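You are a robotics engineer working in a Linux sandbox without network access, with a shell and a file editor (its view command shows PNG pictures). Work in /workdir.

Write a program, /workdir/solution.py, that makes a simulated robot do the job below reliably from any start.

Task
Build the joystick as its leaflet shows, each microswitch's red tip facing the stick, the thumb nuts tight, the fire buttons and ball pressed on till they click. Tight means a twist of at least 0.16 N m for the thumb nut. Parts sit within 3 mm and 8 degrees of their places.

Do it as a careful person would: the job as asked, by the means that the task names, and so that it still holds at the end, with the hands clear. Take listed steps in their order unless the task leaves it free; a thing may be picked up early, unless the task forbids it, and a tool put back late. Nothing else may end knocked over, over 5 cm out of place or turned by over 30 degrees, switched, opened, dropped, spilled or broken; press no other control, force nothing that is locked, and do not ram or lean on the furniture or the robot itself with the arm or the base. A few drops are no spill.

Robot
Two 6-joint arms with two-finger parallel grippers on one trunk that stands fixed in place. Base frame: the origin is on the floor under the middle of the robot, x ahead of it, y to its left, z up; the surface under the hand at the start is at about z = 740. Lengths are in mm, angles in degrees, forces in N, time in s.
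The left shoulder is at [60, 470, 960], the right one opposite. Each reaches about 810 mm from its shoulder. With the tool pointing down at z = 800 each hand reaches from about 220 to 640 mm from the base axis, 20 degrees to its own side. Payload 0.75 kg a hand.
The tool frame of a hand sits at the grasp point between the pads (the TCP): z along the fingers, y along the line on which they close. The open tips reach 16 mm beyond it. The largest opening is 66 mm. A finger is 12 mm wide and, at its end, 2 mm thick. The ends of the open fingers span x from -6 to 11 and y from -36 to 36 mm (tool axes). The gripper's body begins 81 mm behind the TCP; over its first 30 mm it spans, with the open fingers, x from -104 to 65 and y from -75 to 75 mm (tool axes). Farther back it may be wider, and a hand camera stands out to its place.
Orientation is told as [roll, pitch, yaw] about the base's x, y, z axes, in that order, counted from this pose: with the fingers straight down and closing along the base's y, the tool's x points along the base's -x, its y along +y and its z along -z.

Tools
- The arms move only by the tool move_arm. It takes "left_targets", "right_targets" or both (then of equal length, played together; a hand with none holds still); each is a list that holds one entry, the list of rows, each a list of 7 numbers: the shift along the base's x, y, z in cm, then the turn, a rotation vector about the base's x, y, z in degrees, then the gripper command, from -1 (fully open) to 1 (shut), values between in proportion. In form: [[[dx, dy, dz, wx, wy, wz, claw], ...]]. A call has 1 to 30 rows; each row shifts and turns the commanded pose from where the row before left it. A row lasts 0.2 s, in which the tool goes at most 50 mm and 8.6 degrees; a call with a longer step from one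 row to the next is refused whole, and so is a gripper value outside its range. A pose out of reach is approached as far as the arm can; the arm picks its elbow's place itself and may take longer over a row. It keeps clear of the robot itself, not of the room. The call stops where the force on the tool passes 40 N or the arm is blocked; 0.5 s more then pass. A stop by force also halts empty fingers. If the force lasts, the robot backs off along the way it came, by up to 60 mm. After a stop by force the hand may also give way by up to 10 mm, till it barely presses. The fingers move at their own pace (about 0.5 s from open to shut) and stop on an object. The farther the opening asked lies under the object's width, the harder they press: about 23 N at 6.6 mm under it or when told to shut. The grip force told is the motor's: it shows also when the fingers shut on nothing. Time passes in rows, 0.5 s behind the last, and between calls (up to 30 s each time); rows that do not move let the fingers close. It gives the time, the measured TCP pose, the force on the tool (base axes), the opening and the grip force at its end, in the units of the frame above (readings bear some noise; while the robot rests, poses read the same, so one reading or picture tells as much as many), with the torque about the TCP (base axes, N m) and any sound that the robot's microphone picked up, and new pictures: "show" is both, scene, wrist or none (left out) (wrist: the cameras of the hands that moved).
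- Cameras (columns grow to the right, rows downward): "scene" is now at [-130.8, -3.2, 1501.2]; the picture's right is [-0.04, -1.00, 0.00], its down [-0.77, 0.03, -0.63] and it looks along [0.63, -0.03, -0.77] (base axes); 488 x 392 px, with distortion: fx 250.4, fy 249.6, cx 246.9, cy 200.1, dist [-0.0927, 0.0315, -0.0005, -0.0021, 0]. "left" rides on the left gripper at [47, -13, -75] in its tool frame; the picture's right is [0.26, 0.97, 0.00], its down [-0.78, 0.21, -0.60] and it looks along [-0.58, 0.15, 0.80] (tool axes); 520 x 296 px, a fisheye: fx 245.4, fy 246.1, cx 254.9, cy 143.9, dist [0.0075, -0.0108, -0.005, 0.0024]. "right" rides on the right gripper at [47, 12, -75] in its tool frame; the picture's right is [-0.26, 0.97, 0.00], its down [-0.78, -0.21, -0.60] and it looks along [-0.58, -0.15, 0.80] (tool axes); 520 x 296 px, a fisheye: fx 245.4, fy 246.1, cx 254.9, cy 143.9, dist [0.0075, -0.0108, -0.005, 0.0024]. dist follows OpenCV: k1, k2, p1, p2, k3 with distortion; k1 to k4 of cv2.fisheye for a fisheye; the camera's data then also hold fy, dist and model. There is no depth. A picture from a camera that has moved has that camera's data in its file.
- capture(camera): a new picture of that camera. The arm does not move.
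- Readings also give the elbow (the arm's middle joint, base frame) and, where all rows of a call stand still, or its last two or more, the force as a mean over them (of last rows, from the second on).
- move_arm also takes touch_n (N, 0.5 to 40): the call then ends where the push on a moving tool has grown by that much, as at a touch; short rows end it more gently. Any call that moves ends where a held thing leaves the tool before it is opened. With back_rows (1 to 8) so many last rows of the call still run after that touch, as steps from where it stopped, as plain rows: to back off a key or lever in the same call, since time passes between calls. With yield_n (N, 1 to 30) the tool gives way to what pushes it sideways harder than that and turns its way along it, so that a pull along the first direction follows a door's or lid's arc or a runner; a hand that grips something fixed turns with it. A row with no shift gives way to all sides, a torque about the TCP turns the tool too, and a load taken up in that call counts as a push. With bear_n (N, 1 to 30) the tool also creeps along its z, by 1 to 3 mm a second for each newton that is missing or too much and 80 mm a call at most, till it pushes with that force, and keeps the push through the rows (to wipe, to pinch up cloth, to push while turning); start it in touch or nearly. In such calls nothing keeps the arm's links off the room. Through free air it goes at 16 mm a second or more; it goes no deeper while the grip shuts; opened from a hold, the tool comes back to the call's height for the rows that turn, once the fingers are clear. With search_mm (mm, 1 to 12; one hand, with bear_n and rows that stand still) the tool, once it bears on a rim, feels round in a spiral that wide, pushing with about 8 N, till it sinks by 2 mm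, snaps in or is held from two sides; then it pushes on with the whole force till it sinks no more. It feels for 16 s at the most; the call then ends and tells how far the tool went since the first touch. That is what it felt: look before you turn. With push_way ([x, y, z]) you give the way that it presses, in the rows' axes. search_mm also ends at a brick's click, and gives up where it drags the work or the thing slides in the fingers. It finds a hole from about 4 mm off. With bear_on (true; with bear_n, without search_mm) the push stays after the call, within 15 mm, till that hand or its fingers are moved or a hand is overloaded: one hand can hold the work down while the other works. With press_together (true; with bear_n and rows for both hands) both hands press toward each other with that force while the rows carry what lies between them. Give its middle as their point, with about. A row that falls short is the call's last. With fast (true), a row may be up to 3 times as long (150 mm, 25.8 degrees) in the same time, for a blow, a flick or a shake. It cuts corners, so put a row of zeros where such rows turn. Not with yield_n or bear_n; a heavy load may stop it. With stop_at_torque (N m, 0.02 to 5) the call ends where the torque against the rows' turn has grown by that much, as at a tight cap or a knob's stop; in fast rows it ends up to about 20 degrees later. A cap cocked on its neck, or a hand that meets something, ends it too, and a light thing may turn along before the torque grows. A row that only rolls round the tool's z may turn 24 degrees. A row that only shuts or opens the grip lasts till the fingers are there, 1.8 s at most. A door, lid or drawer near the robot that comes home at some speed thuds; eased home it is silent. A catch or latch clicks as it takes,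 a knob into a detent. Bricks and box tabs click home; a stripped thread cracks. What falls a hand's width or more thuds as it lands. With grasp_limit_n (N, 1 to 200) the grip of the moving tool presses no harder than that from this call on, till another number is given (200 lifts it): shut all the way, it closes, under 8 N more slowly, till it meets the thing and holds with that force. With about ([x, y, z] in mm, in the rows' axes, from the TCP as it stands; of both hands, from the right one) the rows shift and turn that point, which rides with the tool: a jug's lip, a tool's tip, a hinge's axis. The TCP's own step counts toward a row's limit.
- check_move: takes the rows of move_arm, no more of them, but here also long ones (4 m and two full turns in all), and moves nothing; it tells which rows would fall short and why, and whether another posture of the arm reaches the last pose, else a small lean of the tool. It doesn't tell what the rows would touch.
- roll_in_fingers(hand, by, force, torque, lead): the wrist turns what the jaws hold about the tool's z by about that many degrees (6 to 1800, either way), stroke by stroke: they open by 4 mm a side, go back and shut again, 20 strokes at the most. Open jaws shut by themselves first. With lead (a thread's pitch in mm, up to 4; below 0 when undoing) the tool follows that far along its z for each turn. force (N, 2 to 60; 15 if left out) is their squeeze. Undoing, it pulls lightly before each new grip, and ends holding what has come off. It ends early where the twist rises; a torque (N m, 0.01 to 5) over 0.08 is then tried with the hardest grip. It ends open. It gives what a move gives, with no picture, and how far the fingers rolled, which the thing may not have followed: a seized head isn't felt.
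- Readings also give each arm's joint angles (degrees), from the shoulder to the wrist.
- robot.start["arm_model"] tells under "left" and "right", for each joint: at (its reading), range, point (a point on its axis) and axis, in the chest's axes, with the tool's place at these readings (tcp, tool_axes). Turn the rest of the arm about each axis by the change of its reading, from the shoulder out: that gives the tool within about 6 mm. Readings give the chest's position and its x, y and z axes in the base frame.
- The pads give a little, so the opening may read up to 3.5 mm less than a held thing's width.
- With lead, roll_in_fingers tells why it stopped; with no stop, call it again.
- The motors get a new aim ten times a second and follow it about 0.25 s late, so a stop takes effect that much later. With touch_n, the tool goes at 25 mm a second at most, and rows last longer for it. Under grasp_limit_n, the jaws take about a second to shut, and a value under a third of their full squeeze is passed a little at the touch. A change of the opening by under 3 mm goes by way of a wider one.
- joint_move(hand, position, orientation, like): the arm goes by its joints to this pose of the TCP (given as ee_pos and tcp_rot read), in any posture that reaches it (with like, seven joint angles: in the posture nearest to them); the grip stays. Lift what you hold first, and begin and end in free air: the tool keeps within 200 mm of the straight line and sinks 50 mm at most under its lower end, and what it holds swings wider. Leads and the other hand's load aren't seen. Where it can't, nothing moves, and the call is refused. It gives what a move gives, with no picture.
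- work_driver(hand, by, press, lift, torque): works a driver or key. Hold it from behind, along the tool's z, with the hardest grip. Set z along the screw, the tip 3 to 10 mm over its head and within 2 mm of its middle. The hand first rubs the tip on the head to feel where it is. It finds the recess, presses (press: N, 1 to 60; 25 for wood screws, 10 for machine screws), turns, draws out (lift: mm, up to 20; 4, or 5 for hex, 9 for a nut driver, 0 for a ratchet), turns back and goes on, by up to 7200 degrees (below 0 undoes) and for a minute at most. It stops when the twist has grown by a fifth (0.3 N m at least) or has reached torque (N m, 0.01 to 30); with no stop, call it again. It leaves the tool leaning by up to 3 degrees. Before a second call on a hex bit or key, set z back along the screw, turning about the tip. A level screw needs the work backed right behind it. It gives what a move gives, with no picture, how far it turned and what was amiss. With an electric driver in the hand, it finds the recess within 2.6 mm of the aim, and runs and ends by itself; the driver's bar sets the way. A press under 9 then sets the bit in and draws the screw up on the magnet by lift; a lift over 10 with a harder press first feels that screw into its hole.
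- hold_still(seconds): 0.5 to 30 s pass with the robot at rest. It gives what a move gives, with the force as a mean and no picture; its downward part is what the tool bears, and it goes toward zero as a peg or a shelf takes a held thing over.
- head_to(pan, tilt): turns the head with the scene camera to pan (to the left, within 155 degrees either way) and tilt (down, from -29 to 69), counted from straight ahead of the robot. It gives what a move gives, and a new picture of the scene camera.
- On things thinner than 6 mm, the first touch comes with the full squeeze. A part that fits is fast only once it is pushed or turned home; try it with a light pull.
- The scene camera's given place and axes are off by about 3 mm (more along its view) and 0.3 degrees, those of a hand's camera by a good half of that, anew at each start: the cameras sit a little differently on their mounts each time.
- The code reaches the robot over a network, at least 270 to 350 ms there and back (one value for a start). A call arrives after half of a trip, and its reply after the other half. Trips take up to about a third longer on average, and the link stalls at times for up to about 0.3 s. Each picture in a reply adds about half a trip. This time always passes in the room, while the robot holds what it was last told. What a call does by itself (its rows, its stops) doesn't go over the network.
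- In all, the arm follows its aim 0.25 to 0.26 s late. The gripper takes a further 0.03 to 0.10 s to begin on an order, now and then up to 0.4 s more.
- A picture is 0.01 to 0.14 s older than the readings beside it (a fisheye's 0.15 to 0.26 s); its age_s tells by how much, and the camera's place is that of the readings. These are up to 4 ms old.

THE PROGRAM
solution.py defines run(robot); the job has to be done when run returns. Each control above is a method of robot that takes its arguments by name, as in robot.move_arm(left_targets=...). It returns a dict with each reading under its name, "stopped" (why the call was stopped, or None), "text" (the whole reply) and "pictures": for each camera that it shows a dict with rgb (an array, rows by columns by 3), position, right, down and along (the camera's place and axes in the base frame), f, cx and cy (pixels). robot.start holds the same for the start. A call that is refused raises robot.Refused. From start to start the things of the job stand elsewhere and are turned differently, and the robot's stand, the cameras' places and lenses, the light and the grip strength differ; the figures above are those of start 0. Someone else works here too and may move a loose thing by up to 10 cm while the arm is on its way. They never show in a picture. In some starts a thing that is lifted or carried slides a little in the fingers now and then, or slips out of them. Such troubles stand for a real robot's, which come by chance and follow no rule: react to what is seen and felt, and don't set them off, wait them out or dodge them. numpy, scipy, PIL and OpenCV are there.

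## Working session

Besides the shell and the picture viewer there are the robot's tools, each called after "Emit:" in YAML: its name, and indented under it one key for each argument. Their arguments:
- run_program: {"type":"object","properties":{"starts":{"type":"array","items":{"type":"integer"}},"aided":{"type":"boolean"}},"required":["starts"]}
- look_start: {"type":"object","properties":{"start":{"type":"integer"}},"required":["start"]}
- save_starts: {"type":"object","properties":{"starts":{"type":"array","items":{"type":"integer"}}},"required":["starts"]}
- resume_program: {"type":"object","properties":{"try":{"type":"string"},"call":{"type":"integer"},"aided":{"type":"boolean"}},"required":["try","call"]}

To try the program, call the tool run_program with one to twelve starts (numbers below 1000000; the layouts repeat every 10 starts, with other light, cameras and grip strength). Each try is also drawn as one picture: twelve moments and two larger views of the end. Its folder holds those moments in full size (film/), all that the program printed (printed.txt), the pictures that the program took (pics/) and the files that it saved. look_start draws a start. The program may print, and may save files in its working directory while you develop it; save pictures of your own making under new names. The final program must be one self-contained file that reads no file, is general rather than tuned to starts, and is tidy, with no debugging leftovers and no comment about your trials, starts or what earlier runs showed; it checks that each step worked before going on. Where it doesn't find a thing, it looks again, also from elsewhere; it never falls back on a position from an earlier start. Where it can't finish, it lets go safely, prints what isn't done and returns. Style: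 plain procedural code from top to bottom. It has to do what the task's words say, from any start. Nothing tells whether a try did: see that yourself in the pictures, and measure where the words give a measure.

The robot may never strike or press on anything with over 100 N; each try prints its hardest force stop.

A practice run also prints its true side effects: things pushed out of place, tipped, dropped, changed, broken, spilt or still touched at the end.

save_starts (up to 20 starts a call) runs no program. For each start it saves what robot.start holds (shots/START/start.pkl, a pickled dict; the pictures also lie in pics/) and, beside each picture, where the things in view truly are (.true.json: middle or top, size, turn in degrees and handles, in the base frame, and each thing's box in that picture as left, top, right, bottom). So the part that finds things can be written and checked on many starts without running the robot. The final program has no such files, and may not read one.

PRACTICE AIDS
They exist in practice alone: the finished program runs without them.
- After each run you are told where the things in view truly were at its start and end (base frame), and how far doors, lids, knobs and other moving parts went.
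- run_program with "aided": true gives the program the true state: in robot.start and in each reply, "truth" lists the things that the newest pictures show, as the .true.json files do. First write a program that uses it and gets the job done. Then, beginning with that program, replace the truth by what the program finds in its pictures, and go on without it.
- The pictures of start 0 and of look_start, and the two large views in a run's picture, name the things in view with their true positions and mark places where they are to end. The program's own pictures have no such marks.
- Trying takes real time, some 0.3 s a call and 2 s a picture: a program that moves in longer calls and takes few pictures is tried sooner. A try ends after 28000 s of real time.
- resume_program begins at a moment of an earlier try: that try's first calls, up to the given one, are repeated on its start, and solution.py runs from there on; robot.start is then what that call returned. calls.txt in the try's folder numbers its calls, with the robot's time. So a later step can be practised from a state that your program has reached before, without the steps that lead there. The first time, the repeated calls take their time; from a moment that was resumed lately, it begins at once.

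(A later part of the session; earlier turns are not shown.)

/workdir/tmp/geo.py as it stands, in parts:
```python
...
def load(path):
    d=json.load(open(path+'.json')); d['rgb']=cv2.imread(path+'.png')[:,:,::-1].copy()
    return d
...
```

```bash
cd /workdir; cat src/c_edge.py src/d_things.py
```

```text
# ------------------------------------------------------------------------- cameras and edge fitting

TABLE_COLOUR = (135, 155, 168)
BLACK, DARK, GREY, CREAM = (52, 50, 52), (15, 15, 15), (85, 82, 83), (205, 195, 175)
STEEL, SHINY, PLATE, BRASS = (170, 170, 170), (141, 140, 139), (125, 122, 128), (150, 140, 90)
RED, ORANGE, YELLOW, WOOD, BLUE = (200, 50, 45), (225, 110, 45), (220, 180, 35), (175, 135, 80), (50, 90, 160)


def project(pic, points):
    """Pixels of points in the base frame."""
    x, y, z = np.moveaxis(apply(inv(pic["pose"]), points), -1, 0)
    k = pic["dist"]
    if pic["model"] == "fisheye":
        r = np.hypot(x, y) + 1e-9
        t = np.minimum(np.arctan2(r, z), 1.5)
        s = t * (1 + k[0] * t**2 + k[1] * t**4 + k[2] * t**6 + k[3] * t**8) / r
        u, v = s * x, s * y
    else:
        x, y = x / np.maximum(z, 1), y / np.maximum(z, 1)
        r2 = x * x + y * y
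        s = 1 + k[0] * r2 + k[1] * r2**2 + k[4] * r2**3
        u = s * x + 2 * k[2] * x * y + k[3] * (r2 + 2 * x * x)
        v = s * y + k[2] * (r2 + 2 * y * y) + 2 * k[3] * x * y
    return np.stack([pic["f"] * u + pic["cx"], pic["fy"] * v + pic["cy"]], -1)


def rays(pic, pixels):
    """Directions, in the base frame, of the rays through pixels."""
    K = np.array([[pic["f"], 0, pic["cx"]], [0, pic["fy"], pic["cy"]], [0, 0, 1]])
    undistort = cv2.fisheye.undistortPoints if pic["model"] == "fisheye" else cv2.undistortPoints
    plane = undistort(np.array(pixels, float).reshape(-1, 1, 2), K, np.array(pic["dist"], float)).reshape(-1, 2)
    return unit(np.c_[plane, np.ones(len(plane))]) @ pic["pose"][:3, :3].T


def sample(image, pixels):
    pixels = pixels.astype(np.float32)
    return cv2.remap(image, pixels[..., 0], pixels[..., 1], cv2.INTER_LINEAR)


def block(x, y, half_x, half_y, z0, z1, colour, hole=None, corner=0.5, weight=1.0):
    return dict(form="block", at=np.array([x, y]), half=np.array([half_x, half_y]), z=(z0, z1),
                colour=colour, hole=hole, corner=corner, weight=weight)


def rod(x, y, radius, z0, z1, colour, hole=None, weight=1.0):
    return dict(form="rod", at=np.array([x, y]), half=radius, z=(z0, z1), colour=colour, hole=hole, weight=weight)


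def globe(radius, top, colour):
    return dict(rod(0, 0, radius, 0, top, colour), form="globe", middle=np.array([0, 0, top - radius]))


def crossing(offset, way, radius):
    """Where rays enter and leave a circle or a sphere about the origin."""
    a, b = (way * way).sum(1) + 1e-12, way @ offset
    disc = b * b - a * (offset @ offset - radius * radius)
    root = np.sqrt(np.maximum(disc, 0))
    return np.where(disc > 0, (-b - root) / a, np.inf), np.where(disc > 0, (-b + root) / a, -np.inf)


def side_span(solid, half, eye, way):
    """Where rays enter and leave a solid, its top and bottom left aside."""
    if solid["form"] == "globe":
        return crossing(eye - solid["middle"], way, half)
    offset = eye[:2] - solid["at"]
    if solid["form"] == "rod":
        return crossing(offset, way[:, :2], half)
    t0, t1 = (-np.array(half) - offset) / way[:, :2], (np.array(half) - offset) / way[:, :2]
    return np.minimum(t0, t1).max(1), np.maximum(t0, t1).min(1)


def cast(pic, bodies, pixels):
    """Range and rough colour that a list of (solids, pose) would show at pixels."""
    ways = rays(pic, pixels)
    depth, colour = np.full(len(ways), np.inf), np.tile(np.array(TABLE_COLOUR, float), (len(ways), 1))
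    for solids, T in bodies:
        eye, way = apply(inv(T), pic["pose"][:3, 3]), ways @ T[:3, :3] + 1e-12
        for s in solids:
            za, zb = (s["z"][0] - eye[2]) / way[:, 2], (s["z"][1] - eye[2]) / way[:, 2]
            face = np.minimum(za, zb)
            t0, t1 = side_span(s, s["half"], eye, way)
            t0, t1 = np.maximum(t0, face), np.minimum(t1, np.maximum(za, zb))
            if s["hole"] is not None:
                h0, h1 = side_span(s, s["hole"], eye, way)
                t0 = np.where((h0 < t0) & (t0 < h1), h1, t0)
            hit = (t0 < t1) & (t0 > 0) & (t0 < depth)
            depth[hit] = t0[hit]
            colour[hit] = np.where(t0[hit] == face[hit], 1.0, 0.8 if s["form"] == "globe" else 0.5)[:, None] * s["colour"]
    return depth, colour


def segment(a, b, step):
    a, b = np.array(a, float), np.array(b, float)
    count = max(1, int(norm(b - a) / step))
    return a + (b - a) * ((np.arange(count) + 0.5) / count)[:, None], np.tile(unit(b - a), (count, 1))


def circle(middle, radius, step, u=(1, 0, 0), v=(0, 1, 0)):
    a = np.linspace(0, 2 * np.pi, max(8, int(6.3 * radius / step)), endpoint=False)[:, None]
    return middle + radius * (np.cos(a) * u + np.sin(a) * v), np.cos(a) * v - np.sin(a) * u


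def edges_of(solid, eye, step):
    """Runs of points and directions along the edges of a solid, as seen from eye."""
    (x, y), (z0, z1), size = solid["at"], solid["z"], solid["half"]
    if solid["form"] == "globe":
        to_eye = eye - solid["middle"]
        part, u = (size / norm(to_eye)) ** 2, unit(np.cross(to_eye, (1, 0.3, 0)))
        return [circle(solid["middle"] + part * to_eye, size * np.sqrt(1 - part), step, u, unit(np.cross(to_eye, u)))]
    runs = []
    for half in [size] if solid["hole"] is None else [size, solid["hole"]]:
        for z in (z1, z0) if z1 - z0 > 1.5 else (z1,):
            if solid["form"] == "rod":
                runs.append(circle((x, y, z), half, step))
                continue
            (hx, hy), c = half, solid["corner"]
            for k in (-1, 1):
                runs.append(segment((x - hx + c, y + k * hy, z), (x + hx - c, y + k * hy, z), step))
                runs.append(segment((x + k * hx, y - hy + c, z), (x + k * hx, y + hy - c, z), step))
    if solid["form"] == "rod":
        dx, dy = eye[:2] - (x, y)
        angles = np.arctan2(dy, dx) + np.arccos(min(1.0, size / (np.hypot(dx, dy) + 1e-9))) * np.array([-1, 1])
        sides = size * np.c_[np.cos(angles), np.sin(angles)]
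    else:
        sides = size * np.array([(1, 1), (1, -1), (-1, 1), (-1, -1)]) if solid["corner"] < 1 else []
    if z1 - z0 >= 3:
        runs += [segment((x + dx, y + dy, z0 + 0.7), (x + dx, y + dy, z1 - 0.7), step) for dx, dy in sides]
    return runs


def normals(pic, points, ways):
    return unit(project(pic, points + 0.1 * ways) - project(pic, points))[:, ::-1] * (1, -1)


def visible_edges(pic, solids, T, others, step):
    """Edge points that a picture should show, with their weight, normal and expected change of colour."""
    eye = pic["pose"][:3, 3]
    runs = [(p, d, np.full(len(p), s["weight"])) for s in solids if s["weight"] for p, d in edges_of(s, apply(inv(T), eye), step)]
    points, ways, weight = (np.concatenate(column) for column in zip(*runs))
    keep = sample(pic["free"], project(pic, apply(T, points))[None])[0] == 255
    if keep.sum() < 8:
        return None
    points, ways, weight, X = points[keep], ways[keep], weight[keep], apply(T, points[keep])
    uv, across = project(pic, X), normals(pic, X, ways @ T[:3, :3].T)
    depth, colour = cast(pic, [(solids, T), *others], np.vstack([uv + k * across for k in (-0.2, 0.2, -1.6, 1.6)]))
    depth, colour = depth.reshape(4, -1), colour.reshape(4, -1, 3)
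    change, away = colour[1] - colour[0], np.linalg.norm(X - eye, axis=1)
    contrast = np.linalg.norm(change, axis=1)
    grazing = (ways[:, 2] != 0) * 3.0
    seen = (np.abs(depth[:2] - away).min(0) < 0.012 * away + grazing) & (contrast > 25)
    crowded = np.linalg.norm(colour[3] - colour[2] - change, axis=1) > 0.35 * contrast
    shiny = (colour[:2] == SHINY).all(2).any(0) & (colour[:2].mean(2).min(0) > 75)
    if seen.sum() < 8:
        return None
    return points[seen], (weight * np.where(crowded, 0.25, 1.0))[seen], across[seen], unit(change[seen]), shiny[seen]


def find_edges(pic, uv, across, change, shiny, reach):
    """How far along its normal each expected edge truly lies (pixels), and how strong it is."""
    s = np.arange(-reach - 1, reach + 1.01, 0.5)
    profile = sample(pic["smooth"], uv[:, None] + across[:, None] * s[None, :, None])
    slope = np.einsum("nsc,nc->ns", profile[:, 2:] - profile[:, :-2], change)
    slope = np.where(shiny[:, None], np.abs(slope), slope)
    peak = (slope[:, 1:-1] >= slope[:, :-2]) & (slope[:, 1:-1] >= slope[:, 2:])
    score = peak * np.sqrt(np.maximum(slope[:, 1:-1], 0)) * np.exp(-0.5 * (s[2:-2] / (0.8 * reach)) ** 2)
    i, n = score.argmax(1) + 1, np.arange(len(uv))
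    a, b, c = slope[n, i - 1], slope[n, i], slope[n, i + 1]
    return s[i + 1] + 0.25 * np.clip((a - c) / np.minimum(a - 2 * b + c, -1e-6), -1, 1), np.where(score.max(1) > 0, b, 0)


def fit(pic, solids, guess, doubt, reaches=(8, 5, 3, 2, 2), others=(), pivot=(0, 0, 0)):
    """Refine a pose by the edges in a picture. Doubt is how far the guess may be off, in its own axes about the pivot.

    Gives the pose, the share of the expected edges that were found, and the information that they carry."""
    T, hinge = guess, frame(pivot)
    step = max(1.0, max(np.max(s["half"]) for s in solids) / 40)
    for reach in reaches:
        edges = visible_edges(pic, solids, T, others, step)
        if edges is None:
            return guess, 0.0, np.zeros((6, 6))
        points, weight, across, change, shiny = edges
        uv = project(pic, apply(T, points))
        shift, strength = find_edges(pic, uv, across, change, shiny, reach)
        nudged = [apply(T @ hinge @ frame(e[:3], e[3:]), points - pivot) for e in 0.05 * np.eye(6)]
        J = ((project(pic, np.array(nudged)) - uv) * across).sum(2).T / 0.05
        off, stiff, x = six(inv(guess @ hinge) @ T @ hinge), np.diag(1 / np.square(doubt)), np.zeros(6)
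        trust = weight * np.clip((strength - 3) / 12, 0, 1) / max(0.6, 0.2 * reach) ** 2
        for scale in np.geomspace(reach, max(0.6, 0.18 * reach), 6):
            weighted = J.T * trust / (1 + ((shift - J @ x) / scale) ** 2) ** 2
            x = np.linalg.solve(weighted @ J + stiff, weighted @ shift - stiff @ off)
        T = T @ hinge @ frame(x[:3], x[3:]) @ inv(hinge)
    return T, (weight * (strength > 5) * (np.abs(shift - J @ x) < 0.9)).sum() / weight.sum(), weighted @ J


# ---------------------------------------------------------------------------- the joystick's parts

STICK = -18.0   # the stick's place along the case, whose x axis points to the buttons' end
GATE_HEIGHT = 18.0   # the gate plate lies this high on its rest


def case_solids():
    solids = [block(0, 0, 92, 55, 0, 37, BLACK, hole=(89.1, 52.1), corner=7), block(0, 0, 87, 50, 4.5, 5.5, SHINY, corner=3),
              block(0, 0, 89.2, 52.2, 1, 2, (26, 25, 26), weight=0), rod(STICK, 0, 13.1, 5.5, 10.2, CREAM, hole=10.5)]
    for quarter in range(4):
        (x, y, _), *pins = apply(flat(STICK, 0, 0, 90 * quarter), [(21.15, 6, 0), (15.5, -5, 0), (25.5, 17, 0)])
        solids.append(block(x, y, *np.roll((7.25, 14), quarter), 5.5, 17.1, CREAM))
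        solids += [rod(x, y, 1.1, 17.1, 22.5, STEEL, weight=0.5) for x, y, _ in pins]
    for end in (-1, 1):
        solids += [rod(STICK + 46 * end, 0, 4.35, 5.5, 28, CREAM), rod(STICK + 46 * end, 0, 2.3, 28, 35.5, STEEL, weight=0.5),
                   rod(79 * end, 0, 5.25, 5.5, 37, BLACK), rod(79 * end, 0, 2.75, 37, 50.5, STEEL, weight=0.5)]
    return solids


SOLIDS = dict(
    case=case_solids(),
    bush=[rod(0, 0, 10, 1, 12, BLUE, hole=4.75)],
    switch=[block(0, 0, 8, 14, 0, 10.1, GREY, corner=1.2), rod(-5, -11, 1.45, 9.1, 10.12, DARK), rod(5, 11, 1.45, 9.1, 10.12, DARK),
            block(-5.2, -6, 1.8, 1.8, 9.1, 10.12, RED), block(-9, -6, 1, 2.2, 3, 7, RED),
            block(-3.5, 18, 0.8, 4, 4.7, 5.3, BRASS, weight=0.3), block(3.5, 18, 0.8, 4, 4.7, 5.3, BRASS, weight=0.3)],
    shaft=[rod(0, 0, 4.1, 0, 11, SHINY, weight=0.3), rod(0, 0, 9, 11, 18, CREAM), rod(0, 0, 4.1, 18, 68, SHINY), rod(0, 0, 3.2, 68, 80, SHINY)],
    gate=[block(0, 0, 54.1, 15.1, 0, 6, YELLOW, hole=(6.8, 6.8), corner=3), rod(-46, 0, 2.75, 5, 6.02, DARK), rod(46, 0, 2.75, 5, 6.02, DARK)],
    cover=[block(0, 0, 92, 55, 0, 3.5, PLATE, corner=7), rod(STICK, 0, 21.5, 3.5, 13.3, BLACK, hole=8.6),
           rod(-79, 0, 3.3, 2.5, 3.52, DARK, weight=0.3), rod(79, 0, 3.3, 2.5, 3.52, DARK, weight=0.3),
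           rod(44, -27, 17, 2.5, 3.52, BLACK, hole=12.2), rod(44, 27, 17, 2.5, 3.52, BLACK, hole=12.2)],
    nut=[rod(0, 0, 6, 0, 3.8, BRASS, weight=0), rod(0, 0, 12, 3.8, 15, BRASS, hole=3.1)],
    button=[rod(0, 0, 11.5, 0, 17.5, ORANGE), rod(0, 0, 14.5, 17.5, 21.9, ORANGE), rod(0, 0, 10.6, 21.9, 29, ORANGE)],
    washer=[rod(0, 0, 18, 0, 2, CREAM, hole=4.9), rod(0, 0, 8.6, 2, 11, CREAM, hole=4.9)],
    ball=[globe(17.5, 32, RED)],
)
ROUND = ("bush", "shaft", "nut", "button", "washer", "ball")


def hull_points(solids):
    """Points all over the outside of solids."""
    points = []
    for s in solids:
        for z in np.linspace(*s["z"], 7 if s["form"] == "globe" else 2 + int(np.ptp(s["z"]) / 20)):
            if s["form"] == "block":
                points += [(*(s["at"] + s["half"] * (u, v)), z) for u in np.linspace(-1, 1, 2 + int(s["half"][0] / 8))
                           for v in np.linspace(-1, 1, 2 + int(s["half"][1] / 8))]
            else:
                radius = s["half"] if s["form"] == "rod" else np.sqrt(max(1, s["half"] ** 2 - (z - s["middle"][2]) ** 2))
                points += list(circle((*s["at"], z), radius, 5)[0])
    return np.array(points)


HULL = {kind: hull_points(solids) for kind, solids in SOLIDS.items()}
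```

```bash
cd /workdir; cat src/e_sight.py dev/lib.py
```

```text
# --------------------------------------------------------------------------------- finding things

# A finger's outline in the tool frame, y counted from its inner face: back edge, tip, far edge.
FINGER_EDGES = [((14.5, 15.5, -15.5), (8.6, 3.1, 13.9)), ((7.6, 0, 15.85), (0.8, -0.1, 15.65)), ((-2.2, 0.15, 13.4), (-19.3, 4.9, -34.4))]


def finger_points(width, side):
    """Points on the outside of a finger's blade, of its knuckle and of its root."""
    blade = [(x, y, 16 - d) for d in (0, 4, 9, 16, 25, 35, 45, 55, 68)
             for x, y in ((9.5 + 0.2 * d, 0), (8.1 + 0.2 * d, 2 + 0.43 * d), (-1.1 - 0.27 * d, 0), (-1.1 - 0.3 * d, 2 + 0.3 * d))]
    knuckle = [(x, y, z) for x, z in ((17, -36), (25, -41), (28.5, -50), (27, -60), (10, -60)) for y in (1, 14, 28)]
    root = [(x, y, z) for x, z in ((27, -56), (28, -75), (5, -75), (-20, -60)) for y in (0, 14, 33)]
    return [(np.array(piece, float) + (0, width / 2, 0)) * (1, side, 1) for piece in (blade, knuckle, root)]


def develop(camera):
    """The newest picture of a camera, with its true pose and a mask of what the fingers leave free."""
    pic = dict(now["reply"]["pictures"][camera])
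    u, _, v = np.linalg.svd(np.array([pic["right"], pic["down"], pic["along"]], float).T)
    pic["pose"] = frame(pic["position"])
    pic["pose"][:3, :3] = u @ v
    pic["smooth"] = cv2.GaussianBlur(pic["rgb"].astype(np.float32), (0, 0), 0.6)
    free = np.full(pic["rgb"].shape[:2], 255, np.uint8)
    if camera in HANDS:
        mount = arms[camera].setdefault("mount", inv(read_pose(camera)) @ pic["pose"])
        pic["pose"], pic["width"], pic["joints"] = tool(camera) @ mount, opening(camera), read_joints(camera)
        rows, columns = np.indices(free.shape)
        free[np.hypot(columns - pic["cx"], rows - pic["cy"]) > 250] = 0
        for piece in finger_points(pic["width"], -1) + finger_points(pic["width"], 1):
            cv2.fillConvexPoly(free, cv2.convexHull(project(pic, apply(tool(camera), piece)).round().astype(np.int32)), 0)
    pic["free"] = cv2.erode(free, np.ones((5, 5), np.uint8), borderValue=0)
    return pic


def snap(camera):
    call("capture", camera=camera)
    return develop(camera)


def fit_mount(hand, pics):
    """Correct the camera's place on the hand by where the fingers' edges show."""
    points, ways = (np.concatenate(column) for column in zip(*[segment(a, b, 2.0) for a, b in FINGER_EDGES]))
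    shift = np.zeros(3)
    for reach in (14, 10, 6, 3, 2, 2):
        rows = []
        for pic in pics:
            T = pic["pose"] @ inv(arms[hand]["mount"])
            for side in (-1, 1):
                X = apply(T, (points + (0, pic["width"] / 2, 0)) * (1, side, 1) - shift)
                uv, across = project(pic, X), normals(pic, X, ways * (-side, -1, -side) @ T[:3, :3].T)
                off, strength = find_edges(pic, uv, across, np.full(X.shape, 0.577), np.zeros(len(X), bool), reach)
                J = np.array([((project(pic, X - 0.05 * axis) - uv) * across).sum(1) / 0.05 for axis in T[:3, :3].T]).T
                rows.append(np.c_[J, off][(strength > 25) & (uv[:, 1] < 290)])
        rows = np.vstack(rows)
        shift += least_squares(lambda x: np.r_[rows[:, :3] @ x - rows[:, 3], 0.3 * (shift + x)], np.zeros(3),
                               loss="cauchy", f_scale=max(0.5, reach / 5)).x
    arms[hand]["mount"] = frame(shift) @ arms[hand]["mount"]


def top_view(pic, corner, size, cell):
    """A picture laid flat on the table, with masks of what differs from the bare table in brightness, redness or blueness."""
    X, Y = np.indices(np.round(np.array(size) / cell).astype(int)) * cell + np.reshape(corner, (2, 1, 1))
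    uv = project(pic, np.stack([X, Y, np.full(X.shape, TABLE + 6)], -1))
    seen = sample(pic["free"], uv) == 255
    if seen.sum() < 100:
        raise Trouble("the place is out of sight")
    r, g, b = np.moveaxis(np.log(sample(pic["smooth"], uv) + 10), -1, 0)
    tone = np.stack([(r + g + b) / 3, r - g, b - g], -1)
    tone -= np.median(tone[seen & (b - r >= np.percentile((b - r)[seen], 60))], 0)
    box = (int(60 / cell) | 1,) * 2
    for limit in (0.3, 0.2):
        bare = (seen & (np.hypot(tone[..., 1], tone[..., 2]) < 0.045) & (np.abs(tone[..., 0]) < limit)).astype(np.float32)
        tone -= cv2.blur(cv2.blur(tone * bare[..., None], box), box) / (cv2.blur(cv2.blur(bare, box), box)[..., None] + 0.02)
    light, red, blue = np.moveaxis(cv2.GaussianBlur(tone, (0, 0), 1.2 / cell), -1, 0)
    masks = dict(any=np.hypot(np.hypot(red, blue) / 0.065, light / np.where(light > 0, 0.2, 0.5)) > 1,
                 dark=(light < -0.45) & (np.hypot(red, blue) < 0.25), vivid=np.hypot(red, blue) > 0.22, yellow=blue + red < -0.5)
    return dict(corner=np.array(corner), cell=cell, seen=seen, tone=tone, masks={name: m & seen for name, m in masks.items()})


def blobs_in(view):
    """The patches of a top view, each with its place, direction and looks."""
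    blobs = []
    for mask in view["masks"].values():
        contours, nesting = cv2.findContours(mask.astype(np.uint8), cv2.RETR_CCOMP, cv2.CHAIN_APPROX_NONE)
        for i, contour in enumerate(contours):
            if nesting[0, i, 3] >= 0 or not 100 < cv2.contourArea(contour) * view["cell"] ** 2 < 50000:
                continue
            tone = view["tone"][cv2.drawContours(np.zeros(mask.shape, np.uint8), [contour], 0, 1, -1) > 0]
            strength = np.linalg.norm(tone * (0.5, 1, 1), axis=1)
            at, sides, angle = cv2.minAreaRect((contour[:, 0, ::-1] * view["cell"] + view["corner"]).astype(np.float32))
            looks = np.r_[np.log(np.sort(sides)[::-1] + view["cell"]), np.median(tone[strength >= np.median(strength)], 0)]
            blobs.append(dict(at=np.array(at), yaw=angle + 90 * (sides[1] > sides[0]), looks=looks))
    return blobs


# Length, width, brightness, redness and blueness of each thing in a top view, and how much they vary.
LOOKS = dict(
    case=((198, 124, -0.9, 0.08, -0.04), (0.07, 0.1, 0.25, 0.08, 0.08)),
    cover=((186, 112, -0.25, 0.09, -0.03), (0.07, 0.09, 0.2, 0.06, 0.06)),
    gate=((110, 34, -0.15, 0.28, -1.15), (0.12, 0.3, 0.4, 0.15, 0.25)),
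    bush=((28, 24, -0.62, -0.24, 0.33), (0.25, 0.25, 0.3, 0.1, 0.11)),
    switch=((35, 22, -0.58, 0.08, -0.02), (0.15, 0.18, 0.18, 0.05, 0.05)),
    nut=((34, 29, -0.2, 0.16, -0.31), (0.2, 0.15, 0.3, 0.06, 0.09)),
    button=((52, 38, -0.35, 0.62, -0.5), (0.25, 0.2, 0.3, 0.13, 0.16)),
    washer=((39, 38, 0.13, 0.12, -0.11), (0.11, 0.11, 0.13, 0.05, 0.06)),
    ball=((50, 43, -0.62, 1.15, -0.07), (0.2, 0.15, 0.25, 0.25, 0.12)),
)


def unlikeness(kind, blob):
    usual, spread = LOOKS[kind]
    return float(np.square((blob["looks"] - np.r_[np.log(usual[:2]), usual[2:]]) / spread).sum())


def align(pic, view, kind, guess, turns, radius):
    """Shift and turn a guess on the table till the thing's silhouette covers its patch in a top view."""
    mask = view["masks"]["yellow" if kind == "gate" else "any"]
    signed = np.where(mask, 1, -1).astype(np.float32) * view["seen"]
    eye, cell = pic["pose"][:3, 3], view["cell"]
    away = np.linalg.norm(np.moveaxis(np.indices(mask.shape), 0, -1) * cell + view["corner"] - guess[:2, 3], axis=-1)
    half, options = int(np.abs(HULL[kind]).max() * 1.6 / cell) + 8, []
    for turn in turns:
        T = guess @ flat(0, 0, 0, turn)
        X = apply(T, HULL[kind])
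        shadow = eye[:2] + (X[:, :2] - eye[:2]) * (TABLE + 6 - eye[2]) / (X[:, 2:] - eye[2])
        outline = cv2.convexHull(((shadow - T[:2, 3]) / cell + half)[:, ::-1].round().astype(np.int32))
        stencil = cv2.fillConvexPoly(np.zeros((2 * half + 1,) * 2, np.float32), outline, 1.0)
        stencil = 1.5 * stencil - 0.5 * cv2.dilate(stencil, np.ones((9, 9)))
        score = cv2.filter2D(signed, -1, stencil, borderType=cv2.BORDER_CONSTANT) - away / cell
        best = np.unravel_index(np.where(away <= radius, score, -np.inf).argmax(), score.shape)
        T[:2, 3] = np.array(best) * cell + view["corner"]
        options.append((score[best], T))
    return max(options, key=lambda option: option[0])[1]


def locate(pic, kind, near, yaw=None, doubt=(8, 8, 1.5, 0.4, 0.4, 8)):
    """The pose of a thing that lies on the table within a hand's width or so of a place, and how well it fits."""
    big = kind in ("case", "cover", "gate")
    view = top_view(pic, np.array(near) - (220 if big else 140), (440, 440) if big else (280, 280), 2.0 if big else 1.0)
    if big:
        starts = [(flat(*near, TABLE + GATE_HEIGHT * (kind == "gate"), yaw), 70)]
    else:
        ranked = sorted(blobs_in(view), key=lambda b: unlikeness(kind, b) + norm(b["at"] - near) / 8)
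        starts = [(flat(*b["at"], TABLE, b["yaw"]), 20) for b in ranked[:3] if unlikeness(kind, b) < 22]
    best = (None, 0.0, None)
    for guess, radius in starts:
        guess = align(pic, view, kind, guess, [0] if kind in ROUND else range(-16, 17, 4), radius)
        for turn in [0] if kind in ROUND + ("gate",) else (0, 180):
            found = fit(pic, SOLIDS[kind], guess @ flat(0, 0, 0, turn), doubt, (10, 7, 5, 3, 2, 2))
            best = max(best, found, key=lambda f: f[1])
        if best[1] > 0.6:
            break
    return best


import glob,pickle,json,sys
for f in sorted(glob.glob('/workdir/src/[a-z]_*.py')): exec(compile(open(f).read(),f,'exec'))
np.set_printoptions(suppress=True,linewidth=220,precision=2)
class Fake: pass
def load_start(s):
    Fake.start=pickle.load(open(f'/workdir/shots/{s}/start.pkl','rb')); now.update(robot=Fake,reply=Fake.start)
    for h in HANDS: set_up_arm(h)
def truth(s): return json.load(open(f'/workdir/shots/{s}/pics/000_scene.true.json'))['things']
def overlay(p,items,s=2,g=.7,mask=True):
    im=(255*(p['rgb'][:,:,::-1]/255.)**g).astype(np.uint8); im=cv2.resize(im,None,fx=s,fy=s,interpolation=cv2.INTER_CUBIC)
    if mask: cv2.drawContours(im,cv2.findContours(cv2.resize(p['free'],None,fx=s,fy=s,interpolation=cv2.INTER_NEAREST),cv2.RETR_LIST,cv2.CHAIN_APPROX_NONE)[0],-1,(255,0,0),1)
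    for k,(solids,T) in enumerate(items):
        e=visible_edges(p,solids,T,[it for j,it in enumerate(items) if j!=k],1.5)
        if e is None: continue
        for u in project(p,apply(T,e[0])): cv2.circle(im,tuple((((u+.5)*s-.5)*16).round().astype(int)),14,[(0,255,0),(255,0,255),(0,255,255),(255,255,0)][k%4],-1,cv2.LINE_AA,4)
    return im
def sheet(ims,c,path='/workdir/tmp/a.png'):
    h=max(i.shape[0] for i in ims); w=max(i.shape[1] for i in ims); ims=[cv2.copyMakeBorder(i,0,h-i.shape[0],0,w-i.shape[1],0) for i in ims]
    while len(ims)%c: ims.append(ims[0]*0)
    cv2.imwrite(path,np.vstack([np.hstack(ims[i:i+c]) for i in range(0,len(ims),c)]))
```

View /workdir/start0/pics/000_scene.png

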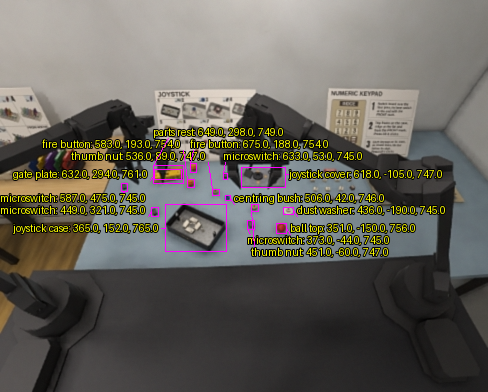

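```bash
cd /workdir; cat dev/t1.py dev/t2.py dev/v1.py dev/lay.py; ls runs runs/004_start0; python3 -c "
import json
for t in json.load(open('shots/0/pics/000_scene.true.json'))['things']: print(t)
"
```

```text
import pickle
def run(robot):
    now.update(robot=robot,reply=robot.start); log=[]
    for h in HANDS: set_up_arm(h); print(arms[h]['lengths'],arms[h]['low'].round(1),arms[h]['high'].round(1))
    old=drive
    def drive2(hand,commands,**k):
        c0=arms[hand]['command'].copy(); q0=read_joints(hand); ok=old(hand,commands,**k)
        log.append(dict(tag=now.get('tag'),h=hand,c0=c0,q0=q0,cs=np.array(commands),q=read_joints(hand),r={k:v for k,v in now['reply'].items() if k not in('pictures','truth')})); return ok
    globals()['drive']=drive2
    def down(x,y,z,yaw): T=flat(x,y,z,yaw); T[:3,:3]=T[:3,:3]@FINGERS_DOWN; return T
    rng=np.random.default_rng(0)
    for h,o,s in (('left','right',1),('right','left',-1)):
        now['tag']='go'
        step_to(o,solve(o,down(250,-s*560,950,0)))
        step_to(h,solve(h,down(290,0,950,-s*60)))
        for k in range(25):
            G=down(290+rng.normal()*1.5,rng.normal()*1.5,860-k*1.5,-s*60+rng.normal()); n=len(log); now['tag']='fine'
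            ok=settle(h,G,.3,(4,0,16),tries=7); print(len(log)-n,end=' ' if ok else '! ')
        print()
        now['tag']='go'; arms[h]['claw']=1
        P=(270,s*60)
        step_to(h,solve(h,down(*P,860,-s*60))); settle(h,down(*P,775,-s*60))
        q=joints(h); J=jacobian(h,q,(4,0,16)); 
        for z in range(770,735,-5): now['tag']='down'; step_to(h,solve(h,down(*P,z,-s*60)),pressing=True)
        q=read_joints(h); J=jacobian(h,q,(4,0,16)); tau=J[:3].T@[0,0,-1]*180/np.pi/1000; print(tau)
        for F in (0,5,10,15,20,25,15,5):
            now['tag']='press'; drive2(h,[q+SOFTNESS*tau*F]*3,pressing=True); r=now['reply']; print(F,r[h+'_contact_force'],r[h+'_wrist_torque'],r[h+'_ee_pos'],(read_joints(h)-q).round(2))
        for j in (0,3,4,5):
            for a in (1.5,-1.5):
                now['tag']='side'; drive2(h,[q+SOFTNESS*tau*15+np.eye(6)[j]*a*(1 if j==0 else 2)]*3,pressing=True); r=now['reply']
                t=J.T@np.r_[np.array(r[h+'_contact_force'])*180/np.pi/1000,r[h+'_wrist_torque']]; print(j,a,t.round(2),(arms[h]['command']-read_joints(h)).round(2))
        now['tag']='go'; step_to(h,solve(h,down(*P,900,-s*60)))
    pickle.dump(log,open('log.pkl','wb'))
import pickle
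def run(robot):
    now.update(robot=robot,reply=robot.start); log=[]; h='left'
    for x in HANDS: set_up_arm(x)
    def down(x,y,z,yaw): T=flat(x,y,z,yaw); T[:3,:3]=T[:3,:3]@FINGERS_DOWN; return T
    step_to('right',solve('right',down(250,-560,950,0)))
    drive(h,[solve(h,down(290,0,860,-60))]*3,pressing=True)
    def do(tag,ds,**k):
        c=arms[h]['command']; drive(h,c+np.cumsum(ds,0),pressing=True,**k)
        log.append(dict(tag=tag,c=arms[h]['command'].copy(),q=read_joints(h),r={k:v for k,v in now['reply'].items() if k not in('pictures','truth')}))
    E=np.eye(6)
    do('zero',[E[0]*0])
    for i in range(6): do('zero',[E[0]*0])
    for i in range(20): do('p4',[E[4]*.1])
    for i in range(20): do('p4slow',[E[4]*-.025]*4)
    for i in range(14): do('p3',[E[3]*.1])
    for i in range(14): do('p5',[E[5]*.1])
    for i in range(8): do('swing',[E[1]*-1,E[1]*0,E[1]*1])
    for i in range(22): do('p1',[E[1]*-.2])
    for i in range(22): do('p1',[E[1]*.2])
    for i in range(12): do('p0',[E[0]*.05])
    pickle.dump(log,open('log.pkl','wb'))
from lib import *
import collections,time
K={'joystick case':'case','joystick cover':'cover','gate plate':'gate','centring bush':'bush','microswitch':'switch','thumb nut':'nut','fire button':'button','dust washer':'washer','ball top':'ball'}
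ims=[]
for s in range(10):
    load_start(s); p=develop('scene')
    v=top_view(p,(200,-620),(540,1240),2.); B=blobs_in(v); T=truth(s); out=[]
    im=np.where(v['seen'][...,None],np.clip(150*np.exp(v['tone'][...,:1]+np.stack([v['tone'][...,2],0*v['tone'][...,0],v['tone'][...,1]],-1)),0,255),0).astype(np.uint8)
    cv2.drawContours(im,cv2.findContours(v['masks']['any'].astype(np.uint8),cv2.RETR_LIST,cv2.CHAIN_APPROX_NONE)[0],-1,(0,255,0),1); ims.append(im[::-1,::-1])
    for k in LOOKS:
        ts=[t for t in T if K.get(t['name'])==k]
        good=[min([unlikeness(k,b) for b in B if norm(b['at']-t['centre'][:2])<25]+[99]) for t in ts]
        bad=min([unlikeness(k,b) for b in B if all(norm(b['at']-t['centre'][:2])>25 for t in ts)]+[99])
        out.append(k+':'+','.join('%.0f'%min(g,99) for g in good)+'/%.0f'%bad)
    print(s,*out)
sheet(ims[:9],3)
import json,glob,numpy as np,cv2
ims=[]
for s in range(10):
    d=json.load(open(f'shots/{s}/pics/000_scene.true.json'))['things']
    im=np.full((420,900,3),255,np.uint8)
    P=lambda x,y:(int(450-y*.72),int(400-(x-220)*.72))
    for sy in (470,-470):
        cv2.circle(im,P(60,sy),int(560*.72),(200,200,200),1); cv2.circle(im,P(60,sy),int(700*.72),(230,230,230),1)
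    for t in d:
        c=t['centre']; sz=t['size']; a=np.radians(t.get('yaw',0)); R=np.array([[np.cos(a),-np.sin(a)],[np.sin(a),np.cos(a)]])
        pts=[P(*(c[:2]+R@np.array([i*sz[0]/2,j*sz[1]/2]))) for i,j in ((1,1),(1,-1),(-1,-1),(-1,1))]
        n=t['name']; col={'joystick case':(0,0,0),'microswitch':(0,0,255),'centring bush':(255,0,0),'thumb nut':(0,150,150),'fire button':(0,120,255),'ball top':(120,0,200),'dust washer':(150,150,0),'joystick cover':(100,100,100),'gate plate':(0,200,230)}.get(n,(0,180,0))
        cv2.polylines(im,[np.array(pts)],True,col,2)
        if n=='joystick case':
            cv2.line(im,P(*c[:2]),P(*(c[:2]+R@[80,0])),col,1); print(s,c[:2],t['yaw'],round(min(np.hypot(c[0]-60,c[1]-470),np.hypot(c[0]-60,c[1]+470))))
    cv2.putText(im,str(s),(5,25),0,1,(0,0,0),2); cv2.rectangle(im,(0,0),(899,419),(0,0,0)); ims.append(cv2.resize(im,None,fx=.8,fy=.8,interpolation=cv2.INTER_AREA))
cv2.imwrite('tmp/a.png',np.vstack([np.hstack(ims[i:i+2]) for i in range(0,10,2)]))
print(sorted(set(t['name'] for t in d)))
runs:
002_start1
003_start0
004_start0
005_start13
005_start3
006_start1
007_start1
008_start1
009_start1

runs/004_start0:
ball0.pkl
btn0.pkl
btn1.pkl
bush0.pkl
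bush1.pkl
calls.txt
case0.pkl
case1.pkl
case2.pkl
case3.pkl
case4.pkl
case5.pkl
case6.pkl
case7.pkl
case8.pkl
cover0.pkl
cover1.pkl
film
film.png
gate0.pkl
gate1.pkl
leaf0.pkl
leaf1.pkl
leaf2.pkl
leaf3.pkl
leaf4.pkl
leaf5.pkl
leaf6.pkl
nut0.pkl
nut1.pkl
pics
printed.txt
solution.py
sw0.pkl
sw1.pkl
sw2.pkl
sw3.pkl
sw4.pkl
wash0.pkl
wash1.pkl
{'name': 'joystick case', 'centre': [365.0, 152.0, 765.0], 'size': [184.0, 110.0, 51.0], 'yaw': -120.0, 'tilt': 0, 'foot_top_z': [740.0, 791.0], 'box': [165, 204, 226, 251]}
{'name': 'centring bush', 'centre': [506.0, 42.0, 746.0], 'size': [20.0, 20.0, 12.0], 'yaw': 173.0, 'tilt': 0, 'foot_top_z': [740.0, 752.0], 'box': [225, 195, 230, 200]}
{'name': 'microswitch', 'centre': [373.0, -44.0, 745.0], 'size': [18.0, 36.0, 10.0], 'yaw': 110.0, 'tilt': 0, 'foot_top_z': [740.0, 750.0], 'box': [247, 220, 254, 229]}
{'name': 'microswitch', 'centre': [449.0, 321.0, 745.0], 'size': [18.0, 36.0, 10.0], 'yaw': -61.0, 'tilt': 0, 'foot_top_z': [740.0, 750.0], 'box': [151, 207, 158, 216]}
{'name': 'microswitch', 'centre': [587.0, 475.0, 745.0], 'size': [18.0, 36.0, 10.0], 'yaw': -64.0, 'tilt': 0, 'foot_top_z': [740.0, 750.0], 'box': [121, 183, 127, 191]}
{'name': 'microswitch', 'centre': [633.0, 53.0, 745.0], 'size': [18.0, 36.0, 10.0], 'yaw': -82.0, 'tilt': 0, 'foot_top_z': [740.0, 750.0], 'box': [223, 173, 227, 179]}
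{'name': 'stick shaft', 'centre': [671.0, 302.0, 788.0], 'size': [18.0, 18.0, 80.0], 'yaw': -79.0, 'tilt': 0, 'foot_top_z': [748.0, 828.0]}
{'name': 'gate plate', 'centre': [632.0, 294.0, 761.0], 'size': [108.0, 30.0, 6.0], 'yaw': -79.0, 'tilt': 0, 'foot_top_z': [758.0, 764.0], 'box': [154, 169, 181, 179]}
{'name': 'joystick cover', 'centre': [618.0, -105.0, 747.0], 'size': [184.0, 110.0, 14.0], 'yaw': -92.0, 'tilt': 0, 'foot_top_z': [740.0, 754.0], 'box': [241, 167, 285, 187]}
{'name': 'dust washer', 'centre': [436.0, -190.0, 745.0], 'size': [36.0, 36.0, 11.0], 'yaw': -69.0, 'tilt': 0, 'foot_top_z': [740.0, 751.0], 'box': [283, 207, 293, 214]}
{'name': 'thumb nut', 'centre': [536.0, 89.0, 747.0], 'size': [24.0, 24.0, 15.0], 'yaw': 77.0, 'tilt': 0, 'foot_top_z': [740.0, 755.0], 'box': [212, 189, 219, 195]}
{'name': 'fire button', 'centre': [675.0, 188.0, 754.0], 'size': [29.0, 29.0, 29.0], 'yaw': -32.0, 'tilt': 0, 'foot_top_z': [740.0, 769.0], 'box': [190, 163, 196, 172]}
{'name': 'thumb nut', 'centre': [451.0, -60.0, 747.0], 'size': [24.0, 24.0, 15.0], 'yaw': 41.0, 'tilt': 0, 'foot_top_z': [740.0, 755.0], 'box': [251, 204, 258, 211]}
{'name': 'fire button', 'centre': [583.0, 193.0, 754.0], 'size': [29.0, 29.0, 29.0], 'yaw': 83.0, 'tilt': 0, 'foot_top_z': [740.0, 769.0], 'box': [187, 179, 194, 187]}
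{'name': 'ball top', 'centre': [351.0, -150.0, 756.0], 'size': [35.0, 35.0, 32.0], 'yaw': 14.0, 'tilt': 0, 'foot_top_z': [740.0, 772.0], 'box': [276, 223, 286, 233]}
{'name': 'parts rest', 'centre': [649.0, 298.0, 749.0], 'size': [124.0, 80.0, 19.0], 'yaw': -79.0, 'tilt': 0, 'foot_top_z': [740.0, 759.0], 'box': [153, 165, 183, 183]}
```

```bash
cd /workdir; python3 dev/lay.py; cat dev/mont.py; python3 - <<'E'
import pickle,cv2,numpy as np
ims=[]
for n in ['leaf0','leaf1','leaf2','leaf3','leaf4','leaf5','case1','case4']:
    p=pickle.load(open(f'runs/004_start0/{n}.pkl','rb'))
    print(p.keys() if n=='leaf0' else '',end='')
    rgb=p['rgb']; ims.append(cv2.resize(rgb[:,:,::-1],None,fx=1.6,fy=1.6,interpolation=cv2.INTER_CUBIC))
cv2.imwrite('tmp/b.png',np.vstack([np.hstack(ims[i:i+2]) for i in range(0,8,2)]))
E
```

```text
0 [365.0, 152.0] -120.0 441
1 [567.0, -64.0] -91.0 650
2 [560.0, 75.0] 23.0 637
3 [364.0, -24.0] 123.0 540
4 [549.0, -72.0] -112.0 630
5 [475.0, 161.0] 92.0 517
6 [608.0, -92.0] 28.0 666
7 [577.0, 145.0] 173.0 611
8 [430.0, 142.0] 15.0 494
9 [582.0, 62.0] 179.0 663
['ball top', 'centring bush', 'dust washer', 'eight keycap', 'fire button', 'gate plate', 'joystick case', 'joystick cover', 'microswitch', 'stick shaft', 'thumb nut']
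import sys,pickle,cv2,numpy as np
def pic(path):
    if path.endswith('.png'): return cv2.imread(path)
    r=pickle.load(open(path,'rb')); p=list(r['pictures'].values())[0]; return p['rgb'][:,:,::-1].copy()
if __name__=='__main__':
    import argparse
    a=argparse.ArgumentParser(); a.add_argument('d'); a.add_argument('n',nargs='+'); a.add_argument('-s',type=float,default=1.7); a.add_argument('-c',type=int,default=2)
    a.add_argument('-r',default=None); a.add_argument('-o',default='/workdir/tmp/a.png'); a.add_argument('-g',type=float,default=1.0); a.add_argument('-f',type=int,default=1)
    a=a.parse_args(); ims=[]
    for n in a.n:
        im=pic(f'{a.d}/{n}' + ('' if '.' in n else '.pkl'))
        if a.r: x0,y0,x1,y1=map(int,a.r.split(',')); im=im[y0:y1,x0:x1]
        if a.f: im=im[::-1,::-1]
        im=(255*(im/255.)**a.g).astype(np.uint8)
        im=cv2.resize(im,None,fx=a.s,fy=a.s,interpolation=cv2.INTER_CUBIC)
        cv2.putText(im,n[-22:],(3,14),0,0.5,(0,255,255),1); ims.append(im)
    while len(ims)%a.c: ims.append(ims[0]*0)
    cv2.imwrite(a.o,np.vstack([np.hstack(ims[i:i+a.c]) for i in range(0,len(ims),a.c)]))
dict_keys(['stopped', 'text', 'time_s', 'left_ee_pos', 'left_tcp_rot', 'left_contact_force', 'left_wrist_torque', 'left_gripper_width', 'left_grip_force', 'left_joint angles', 'left_elbow', 'left hand out of reach, approached as far as the arm can', 'right_ee_pos', 'right_tcp_rot', 'right_contact_force', 'right_wrist_torque', 'right_gripper_width', 'right_grip_force', 'right_joint angles', 'right_elbow', "left joints allow a turn about the tool's z of", 'chest position', 'chest axes', 'head pan, tilt', 'pictures'])Traceback (most recent call last):
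  File "<stdin>", line 6, in <module>
KeyError: 'rgb'
```

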